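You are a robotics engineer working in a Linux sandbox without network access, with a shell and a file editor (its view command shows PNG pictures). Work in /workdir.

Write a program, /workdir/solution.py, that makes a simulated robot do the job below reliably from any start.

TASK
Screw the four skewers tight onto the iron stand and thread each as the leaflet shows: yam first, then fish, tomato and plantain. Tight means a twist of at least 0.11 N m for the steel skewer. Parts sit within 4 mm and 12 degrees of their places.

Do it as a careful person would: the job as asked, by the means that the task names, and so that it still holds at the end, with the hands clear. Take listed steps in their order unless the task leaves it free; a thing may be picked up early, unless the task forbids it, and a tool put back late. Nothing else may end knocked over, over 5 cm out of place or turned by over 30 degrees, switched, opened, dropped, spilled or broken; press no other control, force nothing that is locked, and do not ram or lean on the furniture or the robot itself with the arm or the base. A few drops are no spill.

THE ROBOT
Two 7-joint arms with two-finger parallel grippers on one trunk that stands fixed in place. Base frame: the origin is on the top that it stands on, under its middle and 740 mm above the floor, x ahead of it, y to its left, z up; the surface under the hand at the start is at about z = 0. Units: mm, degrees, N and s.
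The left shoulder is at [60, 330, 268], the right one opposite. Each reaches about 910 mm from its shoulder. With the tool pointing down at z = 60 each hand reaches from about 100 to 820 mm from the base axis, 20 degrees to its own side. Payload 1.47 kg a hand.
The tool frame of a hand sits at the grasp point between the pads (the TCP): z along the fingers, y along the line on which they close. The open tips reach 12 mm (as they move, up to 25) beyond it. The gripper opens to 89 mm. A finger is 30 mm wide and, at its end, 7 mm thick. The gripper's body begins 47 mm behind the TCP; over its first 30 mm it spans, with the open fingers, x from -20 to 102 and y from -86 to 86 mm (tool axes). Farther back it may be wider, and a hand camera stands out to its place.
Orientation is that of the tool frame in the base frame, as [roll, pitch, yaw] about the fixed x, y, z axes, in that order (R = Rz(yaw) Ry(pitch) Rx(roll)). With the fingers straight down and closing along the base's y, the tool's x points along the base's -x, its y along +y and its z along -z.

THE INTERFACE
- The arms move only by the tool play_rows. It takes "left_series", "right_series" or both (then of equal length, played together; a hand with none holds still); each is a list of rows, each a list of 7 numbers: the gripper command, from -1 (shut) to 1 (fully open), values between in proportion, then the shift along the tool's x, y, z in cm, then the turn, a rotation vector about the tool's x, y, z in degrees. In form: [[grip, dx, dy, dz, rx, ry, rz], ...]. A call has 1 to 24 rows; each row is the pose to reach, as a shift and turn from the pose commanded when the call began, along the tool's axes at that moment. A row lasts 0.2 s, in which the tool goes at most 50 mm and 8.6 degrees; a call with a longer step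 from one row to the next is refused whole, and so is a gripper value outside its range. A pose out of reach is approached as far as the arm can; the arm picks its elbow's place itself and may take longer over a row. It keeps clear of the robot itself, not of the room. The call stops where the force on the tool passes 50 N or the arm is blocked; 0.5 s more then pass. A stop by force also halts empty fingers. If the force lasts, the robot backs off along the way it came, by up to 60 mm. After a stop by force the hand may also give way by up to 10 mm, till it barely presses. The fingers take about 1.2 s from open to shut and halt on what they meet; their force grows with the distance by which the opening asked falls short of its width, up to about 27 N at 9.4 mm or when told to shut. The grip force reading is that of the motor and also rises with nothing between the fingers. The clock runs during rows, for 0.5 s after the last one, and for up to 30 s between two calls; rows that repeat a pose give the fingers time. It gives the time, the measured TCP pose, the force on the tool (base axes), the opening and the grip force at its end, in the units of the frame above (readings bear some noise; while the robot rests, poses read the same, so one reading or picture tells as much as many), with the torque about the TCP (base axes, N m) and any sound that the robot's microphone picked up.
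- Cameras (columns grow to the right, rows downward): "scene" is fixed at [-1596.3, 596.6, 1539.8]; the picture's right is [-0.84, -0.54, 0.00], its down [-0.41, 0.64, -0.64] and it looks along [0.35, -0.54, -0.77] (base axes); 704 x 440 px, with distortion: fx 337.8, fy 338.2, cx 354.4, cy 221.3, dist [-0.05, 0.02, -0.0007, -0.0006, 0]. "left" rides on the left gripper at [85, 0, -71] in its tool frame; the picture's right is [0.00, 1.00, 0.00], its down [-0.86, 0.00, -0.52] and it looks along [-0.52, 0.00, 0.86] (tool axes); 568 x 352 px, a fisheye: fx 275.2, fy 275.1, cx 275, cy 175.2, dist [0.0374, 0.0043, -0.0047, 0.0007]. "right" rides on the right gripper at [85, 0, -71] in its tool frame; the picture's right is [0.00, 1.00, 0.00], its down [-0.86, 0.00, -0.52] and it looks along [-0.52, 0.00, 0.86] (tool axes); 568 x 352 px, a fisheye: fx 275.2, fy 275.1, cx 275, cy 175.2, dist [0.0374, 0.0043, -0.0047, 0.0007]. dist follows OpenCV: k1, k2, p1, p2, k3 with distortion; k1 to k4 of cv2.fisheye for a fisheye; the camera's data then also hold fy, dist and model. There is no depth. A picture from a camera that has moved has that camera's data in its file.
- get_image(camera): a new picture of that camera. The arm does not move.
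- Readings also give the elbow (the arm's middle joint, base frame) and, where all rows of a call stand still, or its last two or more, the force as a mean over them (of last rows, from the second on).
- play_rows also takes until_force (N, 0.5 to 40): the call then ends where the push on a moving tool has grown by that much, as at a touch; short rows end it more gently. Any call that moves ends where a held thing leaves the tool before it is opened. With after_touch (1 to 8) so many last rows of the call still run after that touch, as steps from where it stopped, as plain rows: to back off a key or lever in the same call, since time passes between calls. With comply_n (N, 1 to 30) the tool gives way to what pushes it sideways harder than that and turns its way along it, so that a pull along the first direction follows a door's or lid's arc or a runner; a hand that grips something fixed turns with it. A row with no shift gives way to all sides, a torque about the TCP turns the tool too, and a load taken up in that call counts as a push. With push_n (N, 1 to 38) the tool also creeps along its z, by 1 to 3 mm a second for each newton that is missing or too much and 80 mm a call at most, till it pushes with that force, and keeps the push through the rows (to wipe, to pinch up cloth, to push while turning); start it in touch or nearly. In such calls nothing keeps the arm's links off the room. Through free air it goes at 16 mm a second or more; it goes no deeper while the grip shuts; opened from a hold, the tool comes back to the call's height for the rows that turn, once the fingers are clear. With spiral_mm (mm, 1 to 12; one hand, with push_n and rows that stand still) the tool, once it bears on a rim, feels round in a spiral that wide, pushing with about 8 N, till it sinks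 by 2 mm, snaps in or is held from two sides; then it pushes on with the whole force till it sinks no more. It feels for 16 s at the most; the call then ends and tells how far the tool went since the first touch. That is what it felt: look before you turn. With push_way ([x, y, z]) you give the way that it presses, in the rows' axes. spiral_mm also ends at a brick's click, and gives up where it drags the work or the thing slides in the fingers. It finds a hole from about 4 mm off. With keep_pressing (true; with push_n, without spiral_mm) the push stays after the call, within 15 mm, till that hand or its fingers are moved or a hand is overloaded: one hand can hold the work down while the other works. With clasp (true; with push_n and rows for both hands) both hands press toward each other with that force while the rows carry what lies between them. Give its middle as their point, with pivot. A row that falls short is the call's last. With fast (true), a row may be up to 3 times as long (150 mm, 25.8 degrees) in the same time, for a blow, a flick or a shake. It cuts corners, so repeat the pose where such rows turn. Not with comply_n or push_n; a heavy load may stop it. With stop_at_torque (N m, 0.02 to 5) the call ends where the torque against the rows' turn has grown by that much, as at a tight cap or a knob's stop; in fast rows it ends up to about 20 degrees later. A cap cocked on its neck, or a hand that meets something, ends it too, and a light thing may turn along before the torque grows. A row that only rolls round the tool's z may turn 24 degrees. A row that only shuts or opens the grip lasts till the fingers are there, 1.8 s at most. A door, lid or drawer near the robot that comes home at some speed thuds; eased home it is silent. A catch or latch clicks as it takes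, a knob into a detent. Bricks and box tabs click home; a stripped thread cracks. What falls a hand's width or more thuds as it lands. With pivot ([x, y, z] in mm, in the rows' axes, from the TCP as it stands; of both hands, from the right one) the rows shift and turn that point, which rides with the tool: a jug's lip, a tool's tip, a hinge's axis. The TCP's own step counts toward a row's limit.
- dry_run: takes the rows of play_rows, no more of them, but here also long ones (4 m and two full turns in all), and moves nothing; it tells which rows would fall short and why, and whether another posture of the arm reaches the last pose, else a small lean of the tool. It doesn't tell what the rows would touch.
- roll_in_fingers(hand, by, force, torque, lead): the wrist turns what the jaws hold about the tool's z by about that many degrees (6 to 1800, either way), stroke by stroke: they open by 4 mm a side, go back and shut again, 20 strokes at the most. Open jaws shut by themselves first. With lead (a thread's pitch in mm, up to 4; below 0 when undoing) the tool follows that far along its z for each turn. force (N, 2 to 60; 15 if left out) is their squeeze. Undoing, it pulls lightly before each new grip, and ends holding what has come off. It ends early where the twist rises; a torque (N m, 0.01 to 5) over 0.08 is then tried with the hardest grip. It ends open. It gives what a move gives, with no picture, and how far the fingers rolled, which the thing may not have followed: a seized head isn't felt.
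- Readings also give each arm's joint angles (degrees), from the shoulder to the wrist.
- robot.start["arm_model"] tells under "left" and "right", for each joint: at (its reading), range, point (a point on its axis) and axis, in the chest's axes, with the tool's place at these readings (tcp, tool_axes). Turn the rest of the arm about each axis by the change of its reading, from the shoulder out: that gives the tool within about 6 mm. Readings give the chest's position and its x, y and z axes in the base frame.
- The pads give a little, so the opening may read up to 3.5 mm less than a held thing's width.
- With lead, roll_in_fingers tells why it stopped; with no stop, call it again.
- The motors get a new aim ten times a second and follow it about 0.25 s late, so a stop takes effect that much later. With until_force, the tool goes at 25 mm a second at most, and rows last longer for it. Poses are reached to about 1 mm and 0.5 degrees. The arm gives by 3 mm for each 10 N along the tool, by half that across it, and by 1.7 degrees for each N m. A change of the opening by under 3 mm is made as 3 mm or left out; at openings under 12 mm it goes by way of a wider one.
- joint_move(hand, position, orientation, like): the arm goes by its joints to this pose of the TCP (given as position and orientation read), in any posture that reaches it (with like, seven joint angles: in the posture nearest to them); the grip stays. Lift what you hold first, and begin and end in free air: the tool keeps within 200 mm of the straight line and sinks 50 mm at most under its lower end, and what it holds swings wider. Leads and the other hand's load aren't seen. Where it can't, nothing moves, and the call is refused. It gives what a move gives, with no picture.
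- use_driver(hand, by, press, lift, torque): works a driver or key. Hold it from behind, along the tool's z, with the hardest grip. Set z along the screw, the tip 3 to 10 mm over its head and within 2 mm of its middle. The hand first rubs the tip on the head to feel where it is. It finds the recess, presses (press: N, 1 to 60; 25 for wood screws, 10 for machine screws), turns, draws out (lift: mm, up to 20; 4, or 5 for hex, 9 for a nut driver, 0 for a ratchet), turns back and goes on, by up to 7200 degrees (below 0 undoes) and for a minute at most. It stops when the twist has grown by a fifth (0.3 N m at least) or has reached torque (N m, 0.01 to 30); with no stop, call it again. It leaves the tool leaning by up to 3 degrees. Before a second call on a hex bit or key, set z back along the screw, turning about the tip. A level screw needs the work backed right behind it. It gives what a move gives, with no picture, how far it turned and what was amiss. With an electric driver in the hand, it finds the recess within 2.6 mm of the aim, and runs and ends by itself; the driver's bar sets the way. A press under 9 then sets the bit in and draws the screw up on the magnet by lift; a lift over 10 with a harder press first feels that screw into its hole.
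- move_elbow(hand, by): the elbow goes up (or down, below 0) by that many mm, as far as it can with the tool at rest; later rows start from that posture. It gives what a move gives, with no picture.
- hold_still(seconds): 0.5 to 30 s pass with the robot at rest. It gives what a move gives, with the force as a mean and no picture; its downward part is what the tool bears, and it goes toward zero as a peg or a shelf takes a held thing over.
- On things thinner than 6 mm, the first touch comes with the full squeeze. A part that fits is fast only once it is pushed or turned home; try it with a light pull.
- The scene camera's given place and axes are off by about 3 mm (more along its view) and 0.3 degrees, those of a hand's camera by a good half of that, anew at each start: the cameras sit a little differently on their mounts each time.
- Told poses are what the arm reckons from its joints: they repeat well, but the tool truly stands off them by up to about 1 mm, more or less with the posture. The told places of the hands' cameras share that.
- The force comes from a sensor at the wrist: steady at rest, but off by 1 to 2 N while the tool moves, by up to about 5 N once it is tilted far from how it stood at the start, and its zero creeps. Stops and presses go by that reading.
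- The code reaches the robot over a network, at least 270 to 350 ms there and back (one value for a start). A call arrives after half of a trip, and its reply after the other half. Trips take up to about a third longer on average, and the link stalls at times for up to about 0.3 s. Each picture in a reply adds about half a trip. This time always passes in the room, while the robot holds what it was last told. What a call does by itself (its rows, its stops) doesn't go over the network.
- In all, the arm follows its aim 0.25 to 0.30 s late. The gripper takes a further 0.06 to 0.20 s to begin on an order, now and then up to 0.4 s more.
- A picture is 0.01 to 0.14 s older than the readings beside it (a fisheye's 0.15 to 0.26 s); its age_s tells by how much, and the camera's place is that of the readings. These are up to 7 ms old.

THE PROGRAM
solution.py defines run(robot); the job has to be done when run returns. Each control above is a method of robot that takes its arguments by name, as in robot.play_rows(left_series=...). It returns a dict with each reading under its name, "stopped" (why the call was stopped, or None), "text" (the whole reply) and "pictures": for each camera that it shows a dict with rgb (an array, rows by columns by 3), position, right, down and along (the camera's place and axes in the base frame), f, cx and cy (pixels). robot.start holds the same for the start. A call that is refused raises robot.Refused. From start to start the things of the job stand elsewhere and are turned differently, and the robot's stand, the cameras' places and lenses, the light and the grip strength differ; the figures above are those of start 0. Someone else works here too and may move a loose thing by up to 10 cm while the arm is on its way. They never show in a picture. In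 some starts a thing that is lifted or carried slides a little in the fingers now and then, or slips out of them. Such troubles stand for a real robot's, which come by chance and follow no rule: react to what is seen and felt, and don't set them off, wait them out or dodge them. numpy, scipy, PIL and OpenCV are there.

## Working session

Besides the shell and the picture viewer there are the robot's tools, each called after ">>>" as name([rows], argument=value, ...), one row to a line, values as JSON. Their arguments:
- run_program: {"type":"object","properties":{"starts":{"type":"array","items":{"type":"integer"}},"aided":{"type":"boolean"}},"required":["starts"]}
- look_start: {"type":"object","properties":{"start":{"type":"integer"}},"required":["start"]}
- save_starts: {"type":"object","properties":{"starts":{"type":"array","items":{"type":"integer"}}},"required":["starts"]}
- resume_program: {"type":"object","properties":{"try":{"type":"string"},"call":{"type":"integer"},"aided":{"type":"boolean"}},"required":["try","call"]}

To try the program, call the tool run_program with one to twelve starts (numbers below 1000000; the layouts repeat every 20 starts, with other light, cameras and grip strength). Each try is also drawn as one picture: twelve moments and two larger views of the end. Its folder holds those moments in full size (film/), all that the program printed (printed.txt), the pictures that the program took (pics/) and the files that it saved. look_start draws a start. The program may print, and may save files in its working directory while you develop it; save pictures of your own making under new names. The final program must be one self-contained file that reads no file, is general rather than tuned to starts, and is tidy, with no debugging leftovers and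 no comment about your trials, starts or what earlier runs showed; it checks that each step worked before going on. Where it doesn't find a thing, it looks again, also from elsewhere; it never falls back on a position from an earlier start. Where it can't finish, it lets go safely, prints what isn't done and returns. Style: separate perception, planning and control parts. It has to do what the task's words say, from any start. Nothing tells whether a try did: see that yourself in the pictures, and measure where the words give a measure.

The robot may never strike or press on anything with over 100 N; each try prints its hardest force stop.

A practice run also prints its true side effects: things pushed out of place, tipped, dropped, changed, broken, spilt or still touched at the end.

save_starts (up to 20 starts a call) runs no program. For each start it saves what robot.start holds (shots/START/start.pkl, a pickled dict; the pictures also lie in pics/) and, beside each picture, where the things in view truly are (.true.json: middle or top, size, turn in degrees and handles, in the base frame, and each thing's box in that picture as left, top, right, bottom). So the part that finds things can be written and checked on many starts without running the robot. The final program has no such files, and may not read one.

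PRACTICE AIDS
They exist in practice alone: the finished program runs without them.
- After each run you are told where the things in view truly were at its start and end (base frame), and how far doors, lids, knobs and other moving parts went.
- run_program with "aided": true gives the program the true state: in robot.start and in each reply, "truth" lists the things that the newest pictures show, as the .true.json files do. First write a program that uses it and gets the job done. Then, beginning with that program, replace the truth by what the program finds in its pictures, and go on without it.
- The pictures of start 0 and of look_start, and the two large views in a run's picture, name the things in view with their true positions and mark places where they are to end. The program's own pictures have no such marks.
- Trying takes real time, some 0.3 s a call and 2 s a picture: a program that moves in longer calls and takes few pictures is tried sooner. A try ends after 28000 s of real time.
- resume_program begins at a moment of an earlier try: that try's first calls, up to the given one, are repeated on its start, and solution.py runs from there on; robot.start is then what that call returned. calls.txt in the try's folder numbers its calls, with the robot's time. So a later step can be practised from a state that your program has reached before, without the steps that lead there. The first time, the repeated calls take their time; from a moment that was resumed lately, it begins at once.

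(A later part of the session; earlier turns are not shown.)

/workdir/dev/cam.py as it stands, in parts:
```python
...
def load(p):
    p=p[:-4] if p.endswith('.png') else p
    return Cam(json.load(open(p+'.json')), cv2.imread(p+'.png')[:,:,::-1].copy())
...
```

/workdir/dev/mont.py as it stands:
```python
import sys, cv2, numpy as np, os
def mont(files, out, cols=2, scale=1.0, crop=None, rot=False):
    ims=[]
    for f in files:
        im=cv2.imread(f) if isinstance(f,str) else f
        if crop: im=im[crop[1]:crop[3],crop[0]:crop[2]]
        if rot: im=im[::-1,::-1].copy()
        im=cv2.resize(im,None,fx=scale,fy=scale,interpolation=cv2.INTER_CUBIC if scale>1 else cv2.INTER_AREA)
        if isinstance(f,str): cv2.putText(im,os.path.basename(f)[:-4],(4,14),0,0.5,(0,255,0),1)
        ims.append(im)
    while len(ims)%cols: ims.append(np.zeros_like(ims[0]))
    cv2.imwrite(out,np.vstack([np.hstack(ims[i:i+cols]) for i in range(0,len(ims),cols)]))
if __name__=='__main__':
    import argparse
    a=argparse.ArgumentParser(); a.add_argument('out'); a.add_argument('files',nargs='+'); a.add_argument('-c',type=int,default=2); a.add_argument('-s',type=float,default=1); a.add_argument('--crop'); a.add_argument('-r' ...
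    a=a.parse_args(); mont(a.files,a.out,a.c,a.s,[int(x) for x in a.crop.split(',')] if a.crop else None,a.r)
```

```bash
cd /workdir; ls -la --time-style=full-iso runs/013_start109 runs/013_start111 | head -30; cut -c1-260 runs/013_start109/log.txt | grep -v "STOPPED\|new/moved\|  turn" | sed 's/np.float64//g' | head -150
```

```text
runs/013_start109:
total 1760
drwxr-xr-x  4 agent agent    4096 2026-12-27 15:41:48.733961219 +0000 .
drwxr-xr-x 15 agent agent    4096 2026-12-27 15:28:23.149997397 +0000 ..
-rw-r--r--  1 agent agent   11366 1970-01-01 00:00:00.000000000 +0000 calls.txt
drwxr-xr-x  2 agent agent    4096 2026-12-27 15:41:48.693961221 +0000 film
-rw-r--r--  1 agent agent 1427085 1970-01-01 00:00:00.000000000 +0000 film.png
-rw-r--r--  1 agent agent   43041 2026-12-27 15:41:13.493962802 +0000 log.txt
-rw-r--r--  1 agent agent  274064 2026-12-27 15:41:13.521962801 +0000 meta.json
drwxr-xr-x  2 agent agent   16384 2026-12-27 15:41:13.481013404 +0000 pics
-rw-r--r--  1 agent agent       0 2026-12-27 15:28:23.309446057 +0000 printed.txt
-rw-r--r--  1 agent agent   11295 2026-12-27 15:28:23.017697508 +0000 solution.py

runs/013_start111:
total 1588
drwxr-xr-x  4 agent agent    4096 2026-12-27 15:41:20.785962474 +0000 .
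drwxr-xr-x 15 agent agent    4096 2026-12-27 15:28:23.149997397 +0000 ..
-rw-r--r--  1 agent agent    9404 1970-01-01 00:00:00.000000000 +0000 calls.txt
drwxr-xr-x  2 agent agent    4096 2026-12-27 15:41:20.745962476 +0000 film
-rw-r--r--  1 agent agent 1377405 1970-01-01 00:00:00.000000000 +0000 film.png
-rw-r--r--  1 agent agent   14649 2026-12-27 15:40:47.113963986 +0000 log.txt
-rw-r--r--  1 agent agent  177485 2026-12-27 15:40:47.141963985 +0000 meta.json
drwxr-xr-x  2 agent agent   12288 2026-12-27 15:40:47.103177263 +0000 pics
-rw-r--r--  1 agent agent       0 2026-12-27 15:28:23.461446011 +0000 printed.txt
-rw-r--r--  1 agent agent   11295 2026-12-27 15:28:23.156554061 +0000 solution.py
stand (array([248., -93.,   0.]), 7.0)
cal right t 19.8 cmd [248. -93. 130.] meas [248.3 -93.5 129.7] [-179.8, 0.1, 4.8] F [ 0.  -0.2  0.5] M [0.03 0.   0.  ] gap 88.8 0.2 q [16.1, -30.2, 36.4, 157.5, 23.3, 49.9, 28.4]
cal left t 41.0 cmd [248. -93. 130.] meas [247.5 -93.  129.1] [179.8, 0.1, -4.7] F [0.1 0.2 0.2] M [-0.02  0.01  0.  ] gap 88.8 0.0 q [87.0, 6.6, -21.4, 127.0, 3.6, 46.8, 58.6]
skewer 0 err [-0.5  0.3 -1.1] gap 4.8 F [0.2 0.1 0.2] 21.6 t 52.0
  gap 4.8
  try 0 0 [ 0.2 -0.3 -0.7] foot [ 0.  -0.8 19.2] dF [ 0.3 -1.2 -1.5]
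  low [0.4 0.4 0.4] left t 120.8 cmd [ 214.  -129.7   46.8] meas [ 214.7 -128.9   47.2] [-180.0, -45.0, -91.7] F [0.  0.2 0.1] M [0.05 0.02 0.03] gap 36.0 0.1 q [89.8, 15.6, -20.0, 138.7, 131.6, 25.4, -146.1]
  tight [((-0.032), 21.5, 22.8), (82, (0.05), [-2.8, 0.7, 0.6]), (79, (0.11), [-2.8, 0.7, 0.9]), (76, (0.112), [-3.0, 0.6, 1.0]), (73, (0.05), [-2.7, 0.5, 1.3]), (70, (0.083), [-2.9, 0.8, 0.6]), (67, 
  up left t 137.0 cmd [ 214.1 -136.3  200. ] meas [ 214.7 -135.7  200.1] [179.9, 0.0, -89.6] F [ 0.1  0.3 -0.1] M [-0.04  0.    0.  ] gap 35.5 0.0 q [78.8, 5.6, -7.4, 115.1, 1.0, 59.4, -18.8]
skewer 1 err [0.5 0.1 0.5] gap 4.8 F [-0.8  0.2  0. ] 21.5 t 146.7
  gap 4.8
  try 0 0 [-0.4  0.  -0.1] foot [ 0.7 -0.2 18.7] dF [ 0.7 -1.2 -1.5]
  low [ 0.4 -0.6  1. ] left t 217.2 cmd [ 291.1 -121.5   46.8] meas [ 290.3 -121.1   47.8] [-179.8, -45.0, -92.2] F [ 0.3  0.3 -0.2] M [0.01 0.04 0.01] gap 36.0 0.0 q [66.0, 18.0, -6.9, 134.2, 116.5, 26.9, -142.2]
  tight [((-0.013), 21.5, 23.1), (82, (0.042), [-0.3, 0.3, 0.4]), (79, (0.071), [-0.2, 0.0, 0.2]), (76, (0.104), [-0.6, 0.0, 0.4]), (73, (0.154), [-0.6, 0.2, 0.1]), (70, (0.115), [-0.5, 0.5, 0.8]), (6
  up left t 233.6 cmd [ 289.7 -127.6  200. ] meas [ 289.6 -127.8  201.3] [-179.9, -0.1, -90.0] F [0.1 0.  0.4] M [0.   0.01 0.  ] gap 35.5 0.0 q [67.6, 9.3, -4.5, 110.1, 0.8, 60.5, -27.2]
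skewer 2 err [-0.2  0.6  1.6] gap 4.8 F [0.  0.1 0. ] 21.3 t 244.5
  gap 4.8
  try 0 0 [ 0.3 -0.1  1.1] foot [ 0.  -0.1 19.1] dF [ 0.  -0.4  1.1]
  low [-0.   0.5 -0.1] left t 311.6 cmd [204.4 -50.7  46.8] meas [204.5 -50.9  46.7] [179.9, -44.9, -91.8] F [ 0.2  0.3 -0.1] M [0.03 0.03 0.01] gap 36.0 0.1 q [58.8, 4.7, 6.3, 152.3, 133.9, 25.7, -156.9]
  tight [((-0.013), 21.5, 22.6), (82, (0.043), [-0.4, -0.1, 0.2]), (79, (0.071), [-0.1, 0.2, 0.4]), (76, (0.116), [-0.8, 0.0, -0.1]), (73, (0.074), [-0.2, 0.9, 0.2]), (70, (0.071), [0.0, 0.5, -0.1]), 
  up left t 327.9 cmd [204.3 -58.4 200. ] meas [205.2 -58.5 199.5] [179.7, 0.2, -90.0] F [-0.1  0.6 -0.1] M [-0.08 -0.01  0.01] gap 35.5 0.0 q [37.3, -9.7, 30.9, 130.8, 6.1, 58.0, -25.5]
skewer 3 err [-0.2 -0.3 -0.9] gap 4.8 F [ 0.1  0.2 -0.1] 21.2 t 335.4
  gap 4.8
  try 0 0 [ 0.3 -0.4 -0.5] foot [-0.  -0.4 18.7] dF [-0.2  0.   0.8]
  low [-0.3  0.2  0.4] left t 399.3 cmd [281.9 -43.2  46.8] meas [281.7 -43.1  47.2] [179.6, -44.7, -91.4] F [0.2 0.3 0.1] M [0.04 0.04 0.03] gap 36.0 0.0 q [41.0, 9.1, 11.7, 146.9, 115.1, 27.9, -149.0]
  tight [((-0.031), 21.5, 23.3), (82, (0.048), [0.3, 0.2, 0.0]), (79, (0.062), [-0.3, -0.2, 0.1]), (76, (0.102), [-0.3, 0.0, 0.0]), (73, (0.055), [-0.8, -0.2, 0.3]), (70, (0.071), [-0.5, 2.5, 0.9]), (
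  up left t 415.6 cmd [281.6 -50.3 200. ] meas [282.3 -50.4 200.6] [179.7, 0.0, -90.0] F [ 0.2  0.1 -0.2] M [0.   0.04 0.01] gap 35.5 0.2 q [30.0, -4.1, 29.0, 125.6, 2.7, 58.2, -32.5]
yam 0 gap 30.5 3.2 F [0.1 0.1 0.3] t 424.5
  gap 30.5 2.5 rel [ 0.2 -0.2 16.9] 0
  placed [0.3 0.6 0. ] dF [-0.1  0.   0.1] [-0.3 -0.2  0. ] False False
yam 1 gap 30.0 4.3 F [-0.1  0.4  1. ] t 450.4
  gap 30.0 4.2 rel [-0.6 -0.1 16.3] 0
  placed [-0.   0.7 -0.1] dF [-0.1  0.   0. ] [0.1 0.2 0. ] False False
yam 2 gap 30.5 3.3 F [0.1 0.4 0.5] t 476.6
  gap 30.5 3.3 rel [-13.4   0.1  27.6] 45
  placed [ 0.3 -0.3  0.7] dF [-0.1  0.   0. ] [-0.1 -0.7 -0.2] True False
SHORT 21.8 0.5 left t 496.4 cmd [207. 253.  31.] meas [208.5 253.1  52.7] [179.7, 0.4, -90.0] F [0.2 0.2 0. ] M [-0.04  0.03  0.01] gap 46.0 0.0 q [74.0, -115.7, -84.9, 181.0, -84.3, 116.1, -14.9]
SHORT 21.7 0.4 left t 498.4 cmd [207. 253.  31.] meas [208.5 253.2  52.6] [179.8, 0.4, -90.0] F [0.1 0.3 0.1] M [-0.04  0.02  0.01] gap 28.0 0.1 q [74.0, -115.7, -84.9, 181.0, -84.3, 116.0, -14.9]
yam 3 gap 28.0 0.1 F [0.1 0.3 0.1] t 498.4
SHORT 21.6 0.4 left t 500.1 cmd [207. 253. 180.] meas [209.2 252.4 201.5] [180.0, 0.4, -90.0] F [-0.1  0.2 -0.1] M [-0.03 -0.02  0.02] gap 28.0 0.0 q [95.9, -96.7, -38.1, 162.4, -40.8, 110.7, -5.5]
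SHORT 19.8 0.7 left t 502.6 cmd [281.6 -50.3 176. ] meas [284.1 -51.3 195.6] [179.9, 0.7, -83.9] F [0.2 0.5 0.1] M [-0.07  0.03  0.01] gap 28.0 0.1 q [155.7, -49.0, -78.7, 121.5, -49.0, 78.2, 12.9]
  gap 28.0 0.1 rel [ 78.8   2.  151.7] 0
LOST yam
SHORT 21.9 0.2 left t 506.2 cmd [207. 253. 180.] meas [209.1 252.4 201.8] [179.9, 0.2, -90.0] F [ 0.3 -0.1  0. ] M [0.01 0.04 0.01] gap 46.0 0.0 q [95.2, -96.4, -37.9, 162.5, -40.5, 110.2, -6.1]
SHORT 22.0 0.8 left t 507.7 cmd [207. 253.  70.] meas [208.3 253.1  92. ] [179.5, 0.6, -90.0] F [0.1 0.1 0.1] M [-0.02  0.01  0.01] gap 46.0 0.1 q [77.0, -99.4, -62.8, 178.0, -62.8, 101.0, -14.8]
SHORT 21.6 0.5 left t 510.8 cmd [207. 253.  31.] meas [207.9 252.9  52.6] [179.6, 0.3, -90.1] F [ 0.   0.2 -0.3] M [-0.03  0.    0.02] gap 46.0 0.2 q [73.4, -112.9, -83.9, 181.1, -83.2, 113.1, -15.3]
SHORT 21.6 0.6 left t 512.8 cmd [207. 253.  31.] meas [208.1 253.2  52.6] [179.7, 0.5, -90.0] F [0.1 0.3 0. ] M [-0.05  0.02  0.02] gap 28.0 0.0 q [73.7, -112.8, -83.8, 181.1, -83.2, 113.2, -15.1]
yam 3 gap 28.0 0.0 F [0.1 0.3 0. ] t 512.8
SHORT 21.6 0.4 left t 514.4 cmd [207. 253. 180.] meas [208.5 251.9 201.5] [-180.0, 0.4, -90.0] F [ 0.3  0.3 -0.2] M [-0.05  0.04  0.01] gap 28.0 0.0 q [92.4, -94.0, -37.4, 162.9, -39.4, 107.9, -8.4]
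SHORT 19.7 0.8 left t 516.9 cmd [281.6 -50.3 176. ] meas [284.  -51.5 195.5] [179.9, 0.8, -84.1] F [ 0.2  0.1 -0.1] M [-0.04  0.02  0.02] gap 28.0 0.0 q [153.7, -41.7, -80.1, 122.2, -43.2, 73.2, 8.6]
  gap 28.0 0.0 rel [ 78.8   1.6 151.4] 0
LOST yam
SHORT 21.8 0.2 left t 520.8 cmd [300. 300. 240.] meas [301.6 299.  261.7] [-180.0, 0.1, -84.2] F [0.  0.1 0. ] M [-0.01  0.    0.02] gap 28.0 0.0 q [90.2, -84.5, -41.7, 144.1, -45.2, 111.1, -18.7]
fish 0 gap 28.5 4.3 F [-0.3 -0.1  0.6] t 529.5
  gap 28.5 4.0 rel [-0.6  0.  21.5] 0
  placed [-0.3 -0.1 -0.1] dF [ 0.1 -0.2  0.4] [ 0.6 -0.1  0.4] False False
SHORT 9.7 0.2 right t 547.0 cmd [ 198. -262.   70.] meas [ 199.7 -261.2   79.5] [-179.9, -0.1, 89.8] F [ 0.1 -0.5  0.2] M [ 0.06  0.02 -0.01] gap 44.0 0.1 q [74.1, -115.6, -71.0, 181.0, -70.4, 115.2, -14.6]
SHORT 44.6 0.3 right t 548.8 cmd [ 198. -262.   31.] meas [ 200.9 -261.2   75.5] [-179.8, 0.1, 89.8] F [ 0.2 -0.2  0.5] M [ 0.02  0.02 -0.01] gap 44.0 0.0 q [73.8, -115.7, -73.0, 181.1, -72.3, 115.5, -14.8]
SHORT 44.3 0.3 right t 550.8 cmd [ 198. -262.   31.] meas [ 200.6 -261.1   75.2] [-179.8, 0.1, 89.8] F [-0.3 -0.3  0.5] M [ 0.04 -0.04 -0.01] gap 26.0 0.0 q [73.6, -115.7, -73.1, 181.1, -72.4, 115.5, -14.9]
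fish 1 gap 26.0 0.0 F [-0.3 -0.3  0.5] t 550.8
SHORT 44.5 0.2 right t 552.5 cmd [ 198. -262.  180.] meas [ 200.4 -260.7  224.4] [-180.0, 0.0, 89.8] F [-0.5 -0.2 -0.1] M [ 0.02 -0.08 -0.03] gap 26.0 0.1 q [92.3, -94.0, -32.3, 160.3, -34.7, 110.5, -8.6]
SHORT 44.1 0.6 right t 554.3 cmd [ 289.7 -127.6  176. ] meas [ 293.2 -126.1  219.9] [-179.6, 0.3, 95.7] F [-0.2 -0.2  0.2] M [ 0.04 -0.04 -0.02] gap 26.0 0.1 q [117.3, -66.8, -54.8, 142.1, -48.4, 91.2, -8.5]
  gap 26.0 0.1 rel [-1.000e-01 -7.960e+01  1.555e+02] 0
LOST fish
SHORT 43.9 0.2 right t 557.3 cmd [ 198. -262.  180.] meas [ 200.8 -260.7  223.8] [-180.0, 0.1, 89.8] F [-0.6 -0.2  0.3] M [ 0.02 -0.08 -0.01] gap 44.0 0.2 q [91.9, -93.9, -32.4, 160.4, -34.7, 110.3, -8.9]
SHORT 44.6 0.5 right t 558.8 cmd [ 198. -262.   70.] meas [ 199.9 -261.   114.5] [-179.6, 0.3, 89.9] F [-0.2 -0.2  0.4] M [ 0.04 -0.02 -0.02] gap 44.0 0.1 q [75.8, -101.7, -53.6, 177.4, -53.8, 103.6, -16.1]
SHORT 44.5 0.3 right t 561.8 cmd [ 198. -262.   31.] meas [ 200.3 -260.7   75.4] [-179.8, 0.2, 89.9] F [-0.1 -0.3 -0.4] M [ 0.03 -0.02 -0.02] gap 44.0 0.0 q [73.8, -115.4, -73.0, 181.1, -72.3, 115.3, -14.8]
SHORT 44.3 0.4 right t 563.9 cmd [ 198. -262.   31.] meas [ 200.4 -261.    75.2] [-179.8, 0.3, 89.8] F [ 0.  -0.1  0.2] M [ 0.01  0.   -0.02] gap 26.0 0.0 q [73.9, -115.2, -72.9, 181.1, -72.3, 115.2, -14.7]
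fish 1 gap 26.0 0.0 F [ 0.  -0.1  0.2] t 563.9
SHORT 44.7 0.3 right t 565.6 cmd [ 198. -262.  180.] meas [ 201.3 -260.8  224.6] [180.0, 0.2, 89.8] F [-0.7 -0.5 -0.2] M [ 0.06 -0.1  -0.01] gap 26.0 0.0 q [92.4, -93.8, -32.4, 160.2, -34.8, 110.6, -8.6]
SHORT 44.1 0.5 right t 567.7 cmd [ 289.7 -127.6  176. ] meas [ 292.9 -125.8  219.9] [-179.7, 0.3, 95.8] F [-0.3  0.1  0.1] M [-0.01 -0.02 -0.01] gap 26.0 0.1 q [117.2, -66.8, -54.7, 142.3, -48.4, 91.0, -8.5]
  gap 26.0 0.1 rel [ -0.3 -79.6 155.3] 0
LOST fish
SHORT 44.1 0.2 right t 570.6 cmd [ 198. -262.  180.] meas [ 200.7 -260.2  224. ] [179.9, -0.1, 89.9] F [ 0.2  0.1 -0.3] M [ 0.    0.04 -0.02] gap 44.0 0.2 q [92.0, -93.9, -32.2, 160.5, -34.6, 110.2, -8.9]
SHORT 44.7 0.4 right t 572.1 cmd [ 198. -262.   70.] meas [ 200.1 -260.9  114.6] [-179.7, 0.2, 89.9] F [0.  0.  0.6] M [ 0.01  0.   -0.01] gap 44.0 0.0 q [75.6, -102.0, -53.7, 177.4, -53.9, 103.7, -16.4]
SHORT 44.6 0.2 right t 575.3 cmd [ 198. -262.   31.] meas [ 200.5 -260.9   75.5] [-179.8, 0.0, 89.9] F [-0.6  0.1  0.1] M [-0.01 -0.09 -0.01] gap 44.0 0.0 q [73.4, -115.8, -73.2, 181.2, -72.4, 115.5, -15.1]
SHORT 44.5 0.2 right t 577.3 cmd [ 198. -262.   31.] meas [ 200.4 -261.    75.4] [-179.8, 0.1, 89.9] F [-0.3 -0.2  0.4] M [ 0.02 -0.05 -0.01] gap 26.0 0.0 q [73.6, -115.6, -73.1, 181.2, -72.4, 115.5, -15.0]
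fish 2 gap 26.0 0.0 F [-0.3 -0.2  0.4] t 577.3
SHORT 44.2 0.1 right t 579.0 cmd [ 198. -262.  180.] meas [ 200.9 -260.2  224.1] [-180.0, 0.1, 89.9] F [-0.1 -0.1  0. ] M [ 0.02 -0.03 -0.02] gap 26.0 0.2 q [92.4, -93.9, -32.4, 160.3, -34.7, 110.4, -8.6]
SHORT 44.0 0.7 right t 581.0 cmd [204.3 -58.4 176. ] meas [207.9 -56.5 219.8] [-179.5, 0.5, 96.0] F [-0.6 -0.5  0.1] M [ 0.07 -0.08 -0.02] gap 26.0 0.1 q [125.1, -52.7, -50.5, 143.5, -38.1, 79.7, 1.3]
  gap 26.0 0.1 rel [-77.2  -1.8 155.5] 0
LOST fish
SHORT 44.3 0.3 right t 584.2 cmd [ 198. -262.  180.] meas [ 201.  -260.4  224.2] [-180.0, -0.3, 89.9] F [ 0.5 -0.5  0.5] M [ 0.06  0.06 -0.01] gap 44.0 0.0 q [92.0, -94.2, -32.3, 160.4, -34.7, 110.3, -9.0]
SHORT 44.5 0.3 right t 585.8 cmd [ 198. -262.   70.] meas [ 200.6 -260.8  114.4] [-179.7, 0.0, 90.1] F [-0.6 -0.4  0.7] M [ 0.05 -0.08 -0.02] gap 44.0 0.2 q [75.6, -102.2, -53.9, 177.4, -54.1, 103.8, -16.5]
SHORT 44.4 0.2 right t 588.8 cmd [ 198. -262.   31.] meas [ 199.8 -260.7   75.3] [-179.8, 0.0, 90.0] F [-0.2 -0.4  0.2] M [ 0.06 -0.03 -0.01] gap 44.0 0.2 q [73.5, -115.4, -72.9, 181.3, -72.2, 115.1, -15.1]
SHORT 44.4 0.2 right t 590.9 cmd [ 198. -262.   31.] meas [ 199.9 -260.9   75.3] [-179.8, 0.1, 90.0] F [-0.2 -0.5  0.1] M [ 0.08 -0.03 -0.02] gap 26.0 0.1 q [73.6, -115.2, -72.8, 181.2, -72.1, 115.0, -15.0]
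fish 2 gap 26.0 0.1 F [-0.2 -0.5  0.1] t 590.9
SHORT 44.9 0.2 right t 592.6 cmd [ 198. -262.  180.] meas [ 200.8 -260.5  224.8] [-179.8, 0.1, 89.9] F [-0.1 -0.1 -0.2] M [ 0.02 -0.03 -0.02] gap 26.0 0.1 q [92.5, -93.8, -32.4, 160.1, -34.7, 110.5, -8.6]
SHORT 43.8 0.7 right t 594.6 cmd [204.3 -58.4 176. ] meas [207.6 -56.8 219.6] [-179.6, 0.6, 95.9] F [-0.3 -0.6  0.3] M [ 0.08 -0.04 -0.01] gap 26.0 0.1 q [125.0, -52.6, -50.4, 143.7, -38.1, 79.7, 1.4]
  gap 26.0 0.1 rel [-76.7  -1.6 155.4] 0
LOST fish
SHORT 44.8 0.4 right t 597.9 cmd [ 198. -262.  180.] meas [ 201.1 -261.1  224.7] [-179.8, -0.1, 89.7] F [ 0.  -0.3  0.4] M [ 0.03 -0.02 -0.02] gap 44.0 0.0 q [92.1, -94.0, -32.5, 160.2, -34.6, 110.4, -8.8]
SHORT 44.4 0.6 right t 599.4 cmd [ 198. -262.   70.] meas [ 200.1 -260.6  114.3] [-179.5, 0.3, 89.8] F [-1.   0.1  0.2] M [ 0.   -0.13 -0.01] gap 44.0 0.0 q [76.1, -101.7, -53.9, 177.2, -54.0, 103.7, -15.9]
SHORT 44.5 0.5 right t 602.4 cmd [ 198. -262.   31.] meas [ 200.  -260.5   75.4] [-179.6, 0.1, 89.8] F [-0.3  0.1  0.5] M [ 0.   -0.04 -0.01] gap 44.0 0.0 q [74.0, -115.5, -73.1, 181.0, -72.2, 115.4, -14.6]
SHORT 44.6 0.5 right t 604.4 cmd [ 198. -262.   31.] meas [ 200.2 -260.7   75.5] [-179.7, 0.2, 89.7] F [ 0.  -0.3  0.5] M [ 0.05 -0.01 -0.01] gap 26.0 0.1 q [74.1, -115.3, -72.9, 181.0, -72.2, 115.4, -14.5]
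fish 3 gap 26.0 0.1 F [ 0.  -0.3  0.5] t 604.4
SHORT 45.2 0.3 right t 606.1 cmd [ 198. -262.  180.] meas [ 201.2 -260.1  225. ] [-179.8, 0.2, 89.8] F [ 0.  -0.1  0.5] M [ 0.02 -0.01 -0.02] gap 26.0 0.1 q [92.4, -93.5, -32.5, 160.1, -34.6, 110.3, -8.6]
SHORT 44.1 0.6 right t 608.3 cmd [281.6 -50.3 176. ] meas [285.8 -48.8 219.9] [-179.6, 0.4, 95.8] F [ 0.1 -0.3  0.8] M [ 0.05  0.   -0.02] gap 26.0 0.1 q [130.0, -53.9, -61.4, 134.6, -45.4, 82.5, -5.0]
  gap 26.0 0.1 rel [-77.3 -80.1 156. ] 0
LOST fish
SHORT 44.4 0.6 right t 611.5 cmd [ 198. -262.  180.] meas [ 200.6 -260.7  224.3] [-179.9, -0.4, 89.6] F [-0.3 -0.3  0.3] M [ 0.04 -0.05 -0.01] gap 44.0 0.0 q [91.7, -94.2, -32.3, 160.4, -34.6, 110.2, -8.9]
SHORT 44.6 0.6 right t 613.0 cmd [ 198. -262.   70.] meas [ 200.2 -260.9  114.5] [-179.5, 0.0, 89.7] F [ 0.  -0.3  0.4] M [ 0.04  0.   -0.01] gap 44.0 0.1 q [75.4, -102.0, -53.8, 177.4, -53.8, 103.6, -16.4]
SHORT 44.7 0.5 right t 616.0 cmd [ 198. -262.   31.] meas [ 200.6 -260.6   75.6] [-179.6, -0.1, 89.7] F [-0.3  0.   0.5] M [ 0.   -0.04 -0.01] gap 44.0 0.1 q [73.6, -115.8, -73.2, 181.0, -72.3, 115.5, -14.8]
SHORT 44.7 0.4 right t 618.0 cmd [ 198. -262.   31.] meas [ 200.8 -260.9   75.6] [-179.7, 0.0, 89.7] F [-0.5 -0.3  0.2] M [ 0.04 -0.08 -0.01] gap 26.0 0.0 q [73.8, -115.6, -73.1, 181.0, -72.3, 115.4, -14.7]
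fish 3 gap 26.0 0.0 F [-0.5 -0.3  0.2] t 618.0
SHORT 44.2 0.4 right t 619.7 cmd [ 198. -262.  180.] meas [ 200.9 -260.   224.1] [-179.8, 0.0, 89.7] F [-0.1 -0.3 -0.2] M [ 0.04 -0.03 -0.01] gap 26.0 0.0 q [92.5, -93.9, -32.6, 160.2, -34.8, 110.4, -8.4]
SHORT 44.3 0.7 right t 621.8 cmd [281.6 -50.3 176. ] meas [285.5 -48.9 220.1] [-179.7, 0.6, 95.7] F [ 0.  -0.5  0.2] M [ 0.07 -0.02 -0.02] gap 26.0 0.1 q [130.2, -54.0, -61.4, 134.5, -45.6, 82.8, -4.6]
  gap 26.0 0.1 rel [-76.8 -79.9 156.3] 0
LOST fish
SHORT 44.3 0.4 right t 625.4 cmd [ 256. -328.  180.] meas [ 258.9 -326.7  224.2] [-179.7, 0.3, 90.0] F [-0.3  0.   0.2] M [ 0.   -0.05 -0.01] gap 44.8 0.1 q [81.8, -96.2, -40.1, 154.5, -44.9, 115.5, -26.0]
SHORT 44.4 0.6 right t 626.9 cmd [ 256. -328.   70.] meas [ 258.  -326.4  114.3] [-179.5, 0.3, 90.0] F [-0.3 -0.3  0.7] M [ 0.05 -0.05 -0.02] gap 44.8 0.1 q [63.0, -96.8, -61.1, 170.1, -62.3, 102.0, -35.8]
SHORT 44.9 0.4 right t 630.0 cmd [ 256. -328.   31.] meas [ 258.4 -326.7   75.8] [-179.7, 0.3, 90.0] F [-0.3 -0.5  0.7] M [ 0.07 -0.05 -0.01] gap 44.8 0.0 q [58.4, -96.4, -72.2, 173.6, -72.9, 98.7, -37.7]
SHORT 44.8 0.4 right t 632.0 cmd [ 256. -328.   31.] meas [ 258.5 -326.6   75.7] [-179.7, 0.3, 90.0] F [-0.2 -0.4  0.7] M [ 0.07 -0.03 -0.01] gap 26.8 0.0 q [58.4, -96.4, -72.3, 173.6, -73.0, 98.7, -37.7]
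tomato 0 gap 26.8 0.0 F [-0.2 -0.4  0.7] t 632.0
SHORT 44.1 0.3 right t 633.7 cmd [ 256. -328.  180.] meas [ 258.7 -327.   224. ] [-179.9, 0.3, 90.0] F [-0.1 -0.3  0.2] M [ 0.04 -0.01 -0.04] gap 26.8 0.0 q [73.3, -89.7, -39.7, 155.7, -42.3, 108.4, -32.8]
SHORT 44.4 0.2 right t 635.8 cmd [ 212.4 -135.7  176. ] meas [ 215.3 -134.   220.3] [-179.9, 0.2, 95.9] F [-0.3 -0.4  0.2] M [ 0.05 -0.05 -0.01] gap 26.8 0.1 q [100.3, -59.5, -37.4, 153.4, -31.9, 81.7, -11.6]
  gap 26.8 0.1 rel [-190.5  -36.8  204. ] 0
LOST tomato
SHORT 44.8 0.2 right t 638.9 cmd [ 256. -328.  180.] meas [ 258.7 -326.6  224.7] [-179.8, -0.1, 90.0] F [-0.1  0.1  0.4] M [-0.02 -0.02 -0.01] gap 44.8 0.1 q [73.4, -89.9, -39.8, 155.6, -42.1, 108.5, -32.8]
SHORT 44.4 0.4 right t 640.4 cmd [ 256. -328.   70.] meas [ 258.9 -326.7  114.3] [-179.6, 0.0, 90.0] F [-0.3  0.2  0.3] M [-0.02 -0.04 -0.01] gap 44.8 0.0 q [63.2, -97.7, -61.4, 169.9, -62.7, 102.6, -35.8]
SHORT 44.7 0.3 right t 643.4 cmd [ 256. -328.   31.] meas [ 258.4 -327.3   75.6] [-179.7, 0.1, 90.0] F [-0.5  0.   0.2] M [ 0.01 -0.08 -0.02] gap 44.8 0.1 q [58.3, -97.4, -72.6, 173.6, -73.3, 99.5, -37.9]
SHORT 44.9 0.2 right t 645.5 cmd [ 256. -328.   31.] meas [ 258.4 -327.2   75.8] [-179.8, 0.0, 90.0] F [-0.5 -0.2  0.2] M [ 0.04 -0.08 -0.02] gap 26.8 0.0 q [58.2, -97.4, -72.6, 173.6, -73.3, 99.4, -37.9]
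tomato 0 gap 26.8 0.0 F [-0.5 -0.2  0.2] t 645.5
SHORT 44.6 0.1 right t 647.1 cmd [ 256. -328.  180.] meas [ 259.  -326.6  224.5] [-179.9, 0.0, 90.1] F [ 0.   0.4 -0.1] M [-0.04 -0.01 -0.03] gap 26.8 0.0 q [73.7, -90.2, -39.7, 155.6, -42.4, 108.8, -32.5]
SHORT 44.2 0.4 right t 649.2 cmd [ 212.4 -135.7  176. ] meas [ 215.2 -134.   220.1] [-179.9, 0.3, 95.7] F [-0.5 -0.4  0.2] M [ 0.06 -0.09 -0.03] gap 26.8 0.1 q [100.9, -59.6, -37.8, 153.2, -32.2, 82.0, -11.0]
  gap 26.8 0.1 rel [-190.3  -36.   204.2] 0
LOST tomato
SHORT 44.8 0.4 right t 652.2 cmd [ 256. -328.  180.] meas [ 258.3 -326.6  224.7] [-179.7, -0.3, 90.1] F [0.4 0.2 0.2] M [-0.04  0.05 -0.02] gap 44.8 0.1 q [73.8, -90.5, -39.9, 155.5, -42.3, 108.9, -32.5]
SHORT 44.4 0.4 right t 653.7 cmd [ 256. -328.   70.] meas [ 258.5 -326.3  114.3] [-179.6, 0.0, 90.1] F [-0.4 -0.4  0.5] M [ 0.06 -0.06 -0.01] gap 44.8 0.1 q [63.6, -98.4, -61.5, 169.9, -62.8, 103.3, -35.4]
SHORT 44.3 0.3 right t 656.7 cmd [ 256. -328.   31.] meas [ 258.3 -326.6   75.2] [-179.7, 0.0, 90.1] F [-0.2 -0.2  0.2] M [ 0.03 -0.03 -0.01] gap 44.8 0.0 q [58.5, -98.2, -72.9, 173.6, -73.7, 100.1, -37.7]
SHORT 44.6 0.2 right t 658.7 cmd [ 256. -328.   31.] meas [ 258.4 -326.5   75.5] [-179.8, -0.1, 90.1] F [-0.4 -0.3  0.1] M [ 0.04 -0.06 -0.01] gap 26.8 0.0 q [58.5, -98.2, -72.9, 173.6, -73.6, 100.1, -37.7]
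tomato 1 gap 26.8 0.0 F [-0.4 -0.3  0.1] t 658.7
SHORT 44.7 0.2 right t 660.4 cmd [ 256. -328.  180.] meas [ 258.6 -326.   224.6] [-179.9, -0.1, 90.1] F [-0.1 -0.3  0.1] M [ 0.04 -0.03 -0.02] gap 26.8 0.1 q [74.3, -90.7, -39.7, 155.6, -42.5, 109.2, -32.1]
SHORT 44.2 0.5 right t 662.5 cmd [ 289.7 -127.6  176. ] meas [ 293.2 -125.8  220. ] [-179.7, 0.3, 95.8] F [-0.3  0.1  0.2] M [-0.01 -0.06 -0.02] gap 26.8 0.1 q [108.2, -56.4, -51.9, 143.4, -41.2, 82.5, -15.9]
  gap 26.8 0.1 rel [-202.2    1.3  204.1] 0
LOST tomato
SHORT 44.6 0.3 right t 665.7 cmd [ 256. -328.  180.] meas [ 258.9 -326.4  224.5] [-179.9, -0.1, 89.7] F [-0.2 -0.2  0.7] M [ 0.03 -0.05 -0.01] gap 44.8 0.0 q [74.1, -90.5, -39.8, 155.5, -42.5, 109.0, -31.9]
SHORT 44.3 0.5 right t 667.1 cmd [ 256. -328.   70.] meas [ 258.  -326.6  114.2] [-179.6, 0.2, 89.7] F [-0.1  0.   0.3] M [ 0.01 -0.01 -0.01] gap 44.8 0.0 q [63.8, -98.7, -61.5, 170.0, -63.0, 103.7, -34.9]
SHORT 44.8 0.4 right t 670.2 cmd [ 256. -328.   31.] meas [ 258.4 -326.8   75.7] [-179.8, 0.2, 89.7] F [ 0.1 -0.3  0.4] M [ 0.05  0.02 -0.01] gap 44.8 0.1 q [59.0, -98.5, -72.8, 173.5, -73.7, 100.6, -37.0]
SHORT 45.0 0.4 right t 672.4 cmd [ 256. -328.   31.] meas [ 258.5 -326.9   75.9] [-179.8, 0.2, 89.7] F [ 0.1 -0.5  0.7] M [ 0.07  0.02 -0.01] gap 26.8 0.0 q [58.9, -98.5, -72.7, 173.5, -73.7, 100.6, -37.0]
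tomato 1 gap 26.8 0.0 F [ 0.1 -0.5  0.7] t 672.4
SHORT 44.3 0.4 right t 674.1 cmd [ 256. -328.  180.] meas [ 258.8 -326.4  224.2] [-179.9, 0.2, 89.7] F [-0.3 -0.8  0.7] M [ 0.12 -0.05 -0.02] gap 26.8 0.1 q [74.5, -90.7, -39.7, 155.6, -42.6, 109.4, -31.5]
SHORT 43.9 0.4 right t 676.4 cmd [ 289.7 -127.6  176. ] meas [ 293.4 -125.6  219.7] [-179.7, 0.2, 95.8] F [-0.2 -0.2  0.1] M [ 0.03 -0.05 -0.01] gap 26.8 0.1 q [108.5, -56.9, -52.1, 143.4, -41.6, 82.7, -15.6]
  gap 26.8 0.1 rel [-202.7    1.1  203.4] 0
LOST tomato
SHORT 44.6 0.3 right t 679.7 cmd [ 256. -328.  180.] meas [ 258.2 -326.6  224.5] [-179.8, 0.1, 89.8] F [-0.1 -0.1  0.3] M [ 0.01 -0.01 -0.01] gap 44.8 0.0 q [74.4, -90.8, -39.7, 155.5, -42.5, 109.5, -31.7]
SHORT 44.4 0.5 right t 681.2 cmd [ 256. -328.   70.] meas [ 258.7 -326.7  114.3] [-179.6, 0.2, 89.9] F [-0.1 -0.2  0.4] M [ 0.03 -0.01 -0.01] gap 44.8 0.1 q [64.2, -99.0, -61.7, 169.8, -63.2, 104.1, -34.8]
SHORT 44.7 0.4 right t 684.2 cmd [ 256. -328.   31.] meas [ 258.6 -326.6   75.6] [-179.7, 0.2, 89.9] F [-0.4 -0.5  0.5] M [ 0.08 -0.05 -0.01] gap 44.8 0.0 q [57.8, -95.0, -72.0, 173.7, -72.6, 97.2, -38.1]
SHORT 44.9 0.3 right t 686.2 cmd [ 256. -328.   31.] meas [ 258.7 -326.7   75.8] [-179.8, 0.2, 89.9] F [ 0.2 -0.4  0.3] M [ 0.06  0.03 -0.01] gap 26.8 0.0 q [57.8, -95.1, -72.0, 173.7, -72.6, 97.3, -38.1]
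tomato 2 gap 26.8 0.0 F [ 0.2 -0.4  0.3] t 686.2
```

```bash
cd /workdir; for s in 111 109; do grep "tight" runs/013_start$s/log.txt | sed 's/np.float64//g; s/, \[[^]]*\]//g'; done; grep "  turn" runs/013_start109/log.txt | cut -c1-110; cat > dev/data.py <<'E'
import json, glob, os, numpy as np, cv2
from cam import *
def run_data(d):
    M = json.load(open(d + '/meta.json'))
    F = sorted([f for f in glob.glob(d + '/pics/*.png') if not os.path.basename(f).startswith('000')], key=lambda f: int(os.path.basename(f).split('_')[0]))
    assert len(F) == len(M), (len(F), len(M))
    for m, f in zip(M, F): m['file'] = f; m['p'] = np.array(m['p']); m['R'] = np.array(m['R']); m['run'] = d
    return M
E
cd dev; python3 - <<'E'
from data import *
from mont import mont
M=run_data('../runs/013_start109'); N=run_data('../runs/013_start111')
f=[m['file'] for m in M if m['tag']=='held'][:3]+[m['file'] for m in M if m['tag']=='held' and m['name']=='fish'][:1]+[m['file'] for m in N if m['tag']=='held' and m['name']=='fish'][:2]
f+=[m['file'] for m in N if m['tag']=='held' and m['name']=='tomato'][2:]+[m['file'] for m in N if m['tag']=='held' and m['name']=='plantain'][2:]+[m['file'] for m in N if m['tag']=='after'][-1:]+[m['file'] for m in N if m['tag']=='around'][-1:]+[m['file'] for m in N if m['tag']=='hover'][-1:]
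mont(f,'../pics/m1.png',3)
E
```

```text
  tight [((0.041), 21.6, 21.0), (82, (0.043)), (79, (0.068)), (76, (0.053)), (73, (0.1)), (70, (0.147)), (67, (0.138)), (64, (0.225)), (0.042)]
  tight [((0.001), 21.6, 20.9), (82, (0.058)), (79, (0.078)), (76, (0.107)), (73, (0.132)), (70, (0.165)), (67, (0.156)), (64, (0.176)), (0.043)]
  tight [((-0.003), 21.6, 21.0), (82, (0.035)), (79, (0.066)), (76, (0.075)), (73, (0.105)), (70, (0.124)), (67, (0.136)), (64, (0.121)), (0.032)]
  tight [((0.005), 21.6, 20.9), (82, (0.002)), (79, (0.078)), (76, (0.094)), (73, (0.125)), (70, (0.141)), (67, (0.13)), (64, (0.191)), (0.011)]
  tight [((-0.032), 21.5, 22.8), (82, (0.05)), (79, (0.11)), (76, (0.112)), (73, (0.05)), (70, (0.083)), (67, (0.083)), (64, (0.12)), (-0.011)]
  tight [((-0.013), 21.5, 23.1), (82, (0.042)), (79, (0.071)), (76, (0.104)), (73, (0.154)), (70, (0.115)), (67, (0.096)), (64, (0.133)), (0.021)]
  tight [((-0.013), 21.5, 22.6), (82, (0.043)), (79, (0.071)), (76, (0.116)), (73, (0.074)), (70, (0.071)), (67, (0.117)), (64, (0.151)), (0.01)]
  tight [((-0.031), 21.5, 23.3), (82, (0.048)), (79, (0.062)), (76, (0.102)), (73, (0.055)), (70, (0.071)), (67, (0.136)), (64, (0.086)), (-0.01)]
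  turn 260 [ 212.  -135.5  109.3] F [-4.3  0.7  0.1] M [-0.04  0.07 -0.01] gap 4.8 None []
  turn 260 [ 211.8 -135.6  108.7] F [-4.5  0.6  0.1] M [0.   0.15 0.02] gap 4.8 None []
  turn 260 [ 212.3 -135.9  108.2] F [-5.2  1.   0. ] M [-0.01  0.14  0.01] gap 4.8 None []
  turn 260 [ 211.8 -135.8  107.8] F [-5.5  1.3  0. ] M [-0.01  0.17  0.02] gap 4.8 None []
  turn 260 [ 214.9 -136.4  107.2] F [-0.4 -1.2  0. ] M [-0.03 -0.03 -0.02] gap 4.8 None []
  turn 260 [ 291.1 -127.3  109.6] F [ 5.4 -1.5 -0.1] M [-0.1  -0.11  0.01] gap 4.8 None []
  turn 260 [ 291.  -127.3  109.6] F [ 4.4 -1.1  0. ] M [-0.03 -0.06  0.03] gap 4.8 None []
  turn 260 [ 290.7 -127.3  108.8] F [ 4.8 -1.5 -0.2] M [-0.13 -0.06  0.02] gap 4.8 None []
  turn 260 [ 290.5 -127.7  107.5] F [ 4.6 -1.1 -0.1] M [-0.08 -0.07  0.03] gap 4.8 None []
  turn 260 [ 288.6 -127.   107.8] F [-0.9  1.5  0.4] M [-0.04  0.05 -0.01] gap 4.8 None []
  turn 260 [204.6 -58.3 108.7] F [ 0.3  0.9 -0.2] M [-0.02  0.03  0.01] gap 4.8 None []
  turn 260 [204.3 -58.3 107.7] F [ 0.5  3.5 -0.1] M [0.04 0.   0.02] gap 4.8 None []
  turn 260 [204.3 -58.2 107.2] F [ 0.2  0.8 -0.1] M [-0.02  0.02 -0.01] gap 4.8 None []
  turn 260 [204.4 -58.1 107.3] F [0.2 0.6 0. ] M [-0.05  0.    0.02] gap 4.8 None []
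  turn 260 [204.6 -58.2 107. ] F [-0.5  0.9 -0.1] M [-0.01  0.   -0.02] gap 4.8 None []
  turn 260 [282.7 -50.4 109.1] F [ 2.5  1.8 -0.1] M [-0.02 -0.01  0.02] gap 4.8 None []
  turn 260 [282.4 -50.2 108.7] F [ 1.1  0.5 -0.2] M [-0.04 -0.02  0.01] gap 4.8 None []
  turn 260 [282.  -50.2 108. ] F [ 0.9  0.7 -0.1] M [-0.04  0.07  0.  ] gap 4.8 None []
  turn 260 [282.5 -50.2 107.4] F [ 0.9  0.8 -0.1] M [-0.06  0.02 -0.01] gap 4.8 None []
  turn 260 [281.8 -50.3 107.2] F [-0.5  3.   1.3] M [0.01 0.01 0.  ] gap 4.8 None []
```

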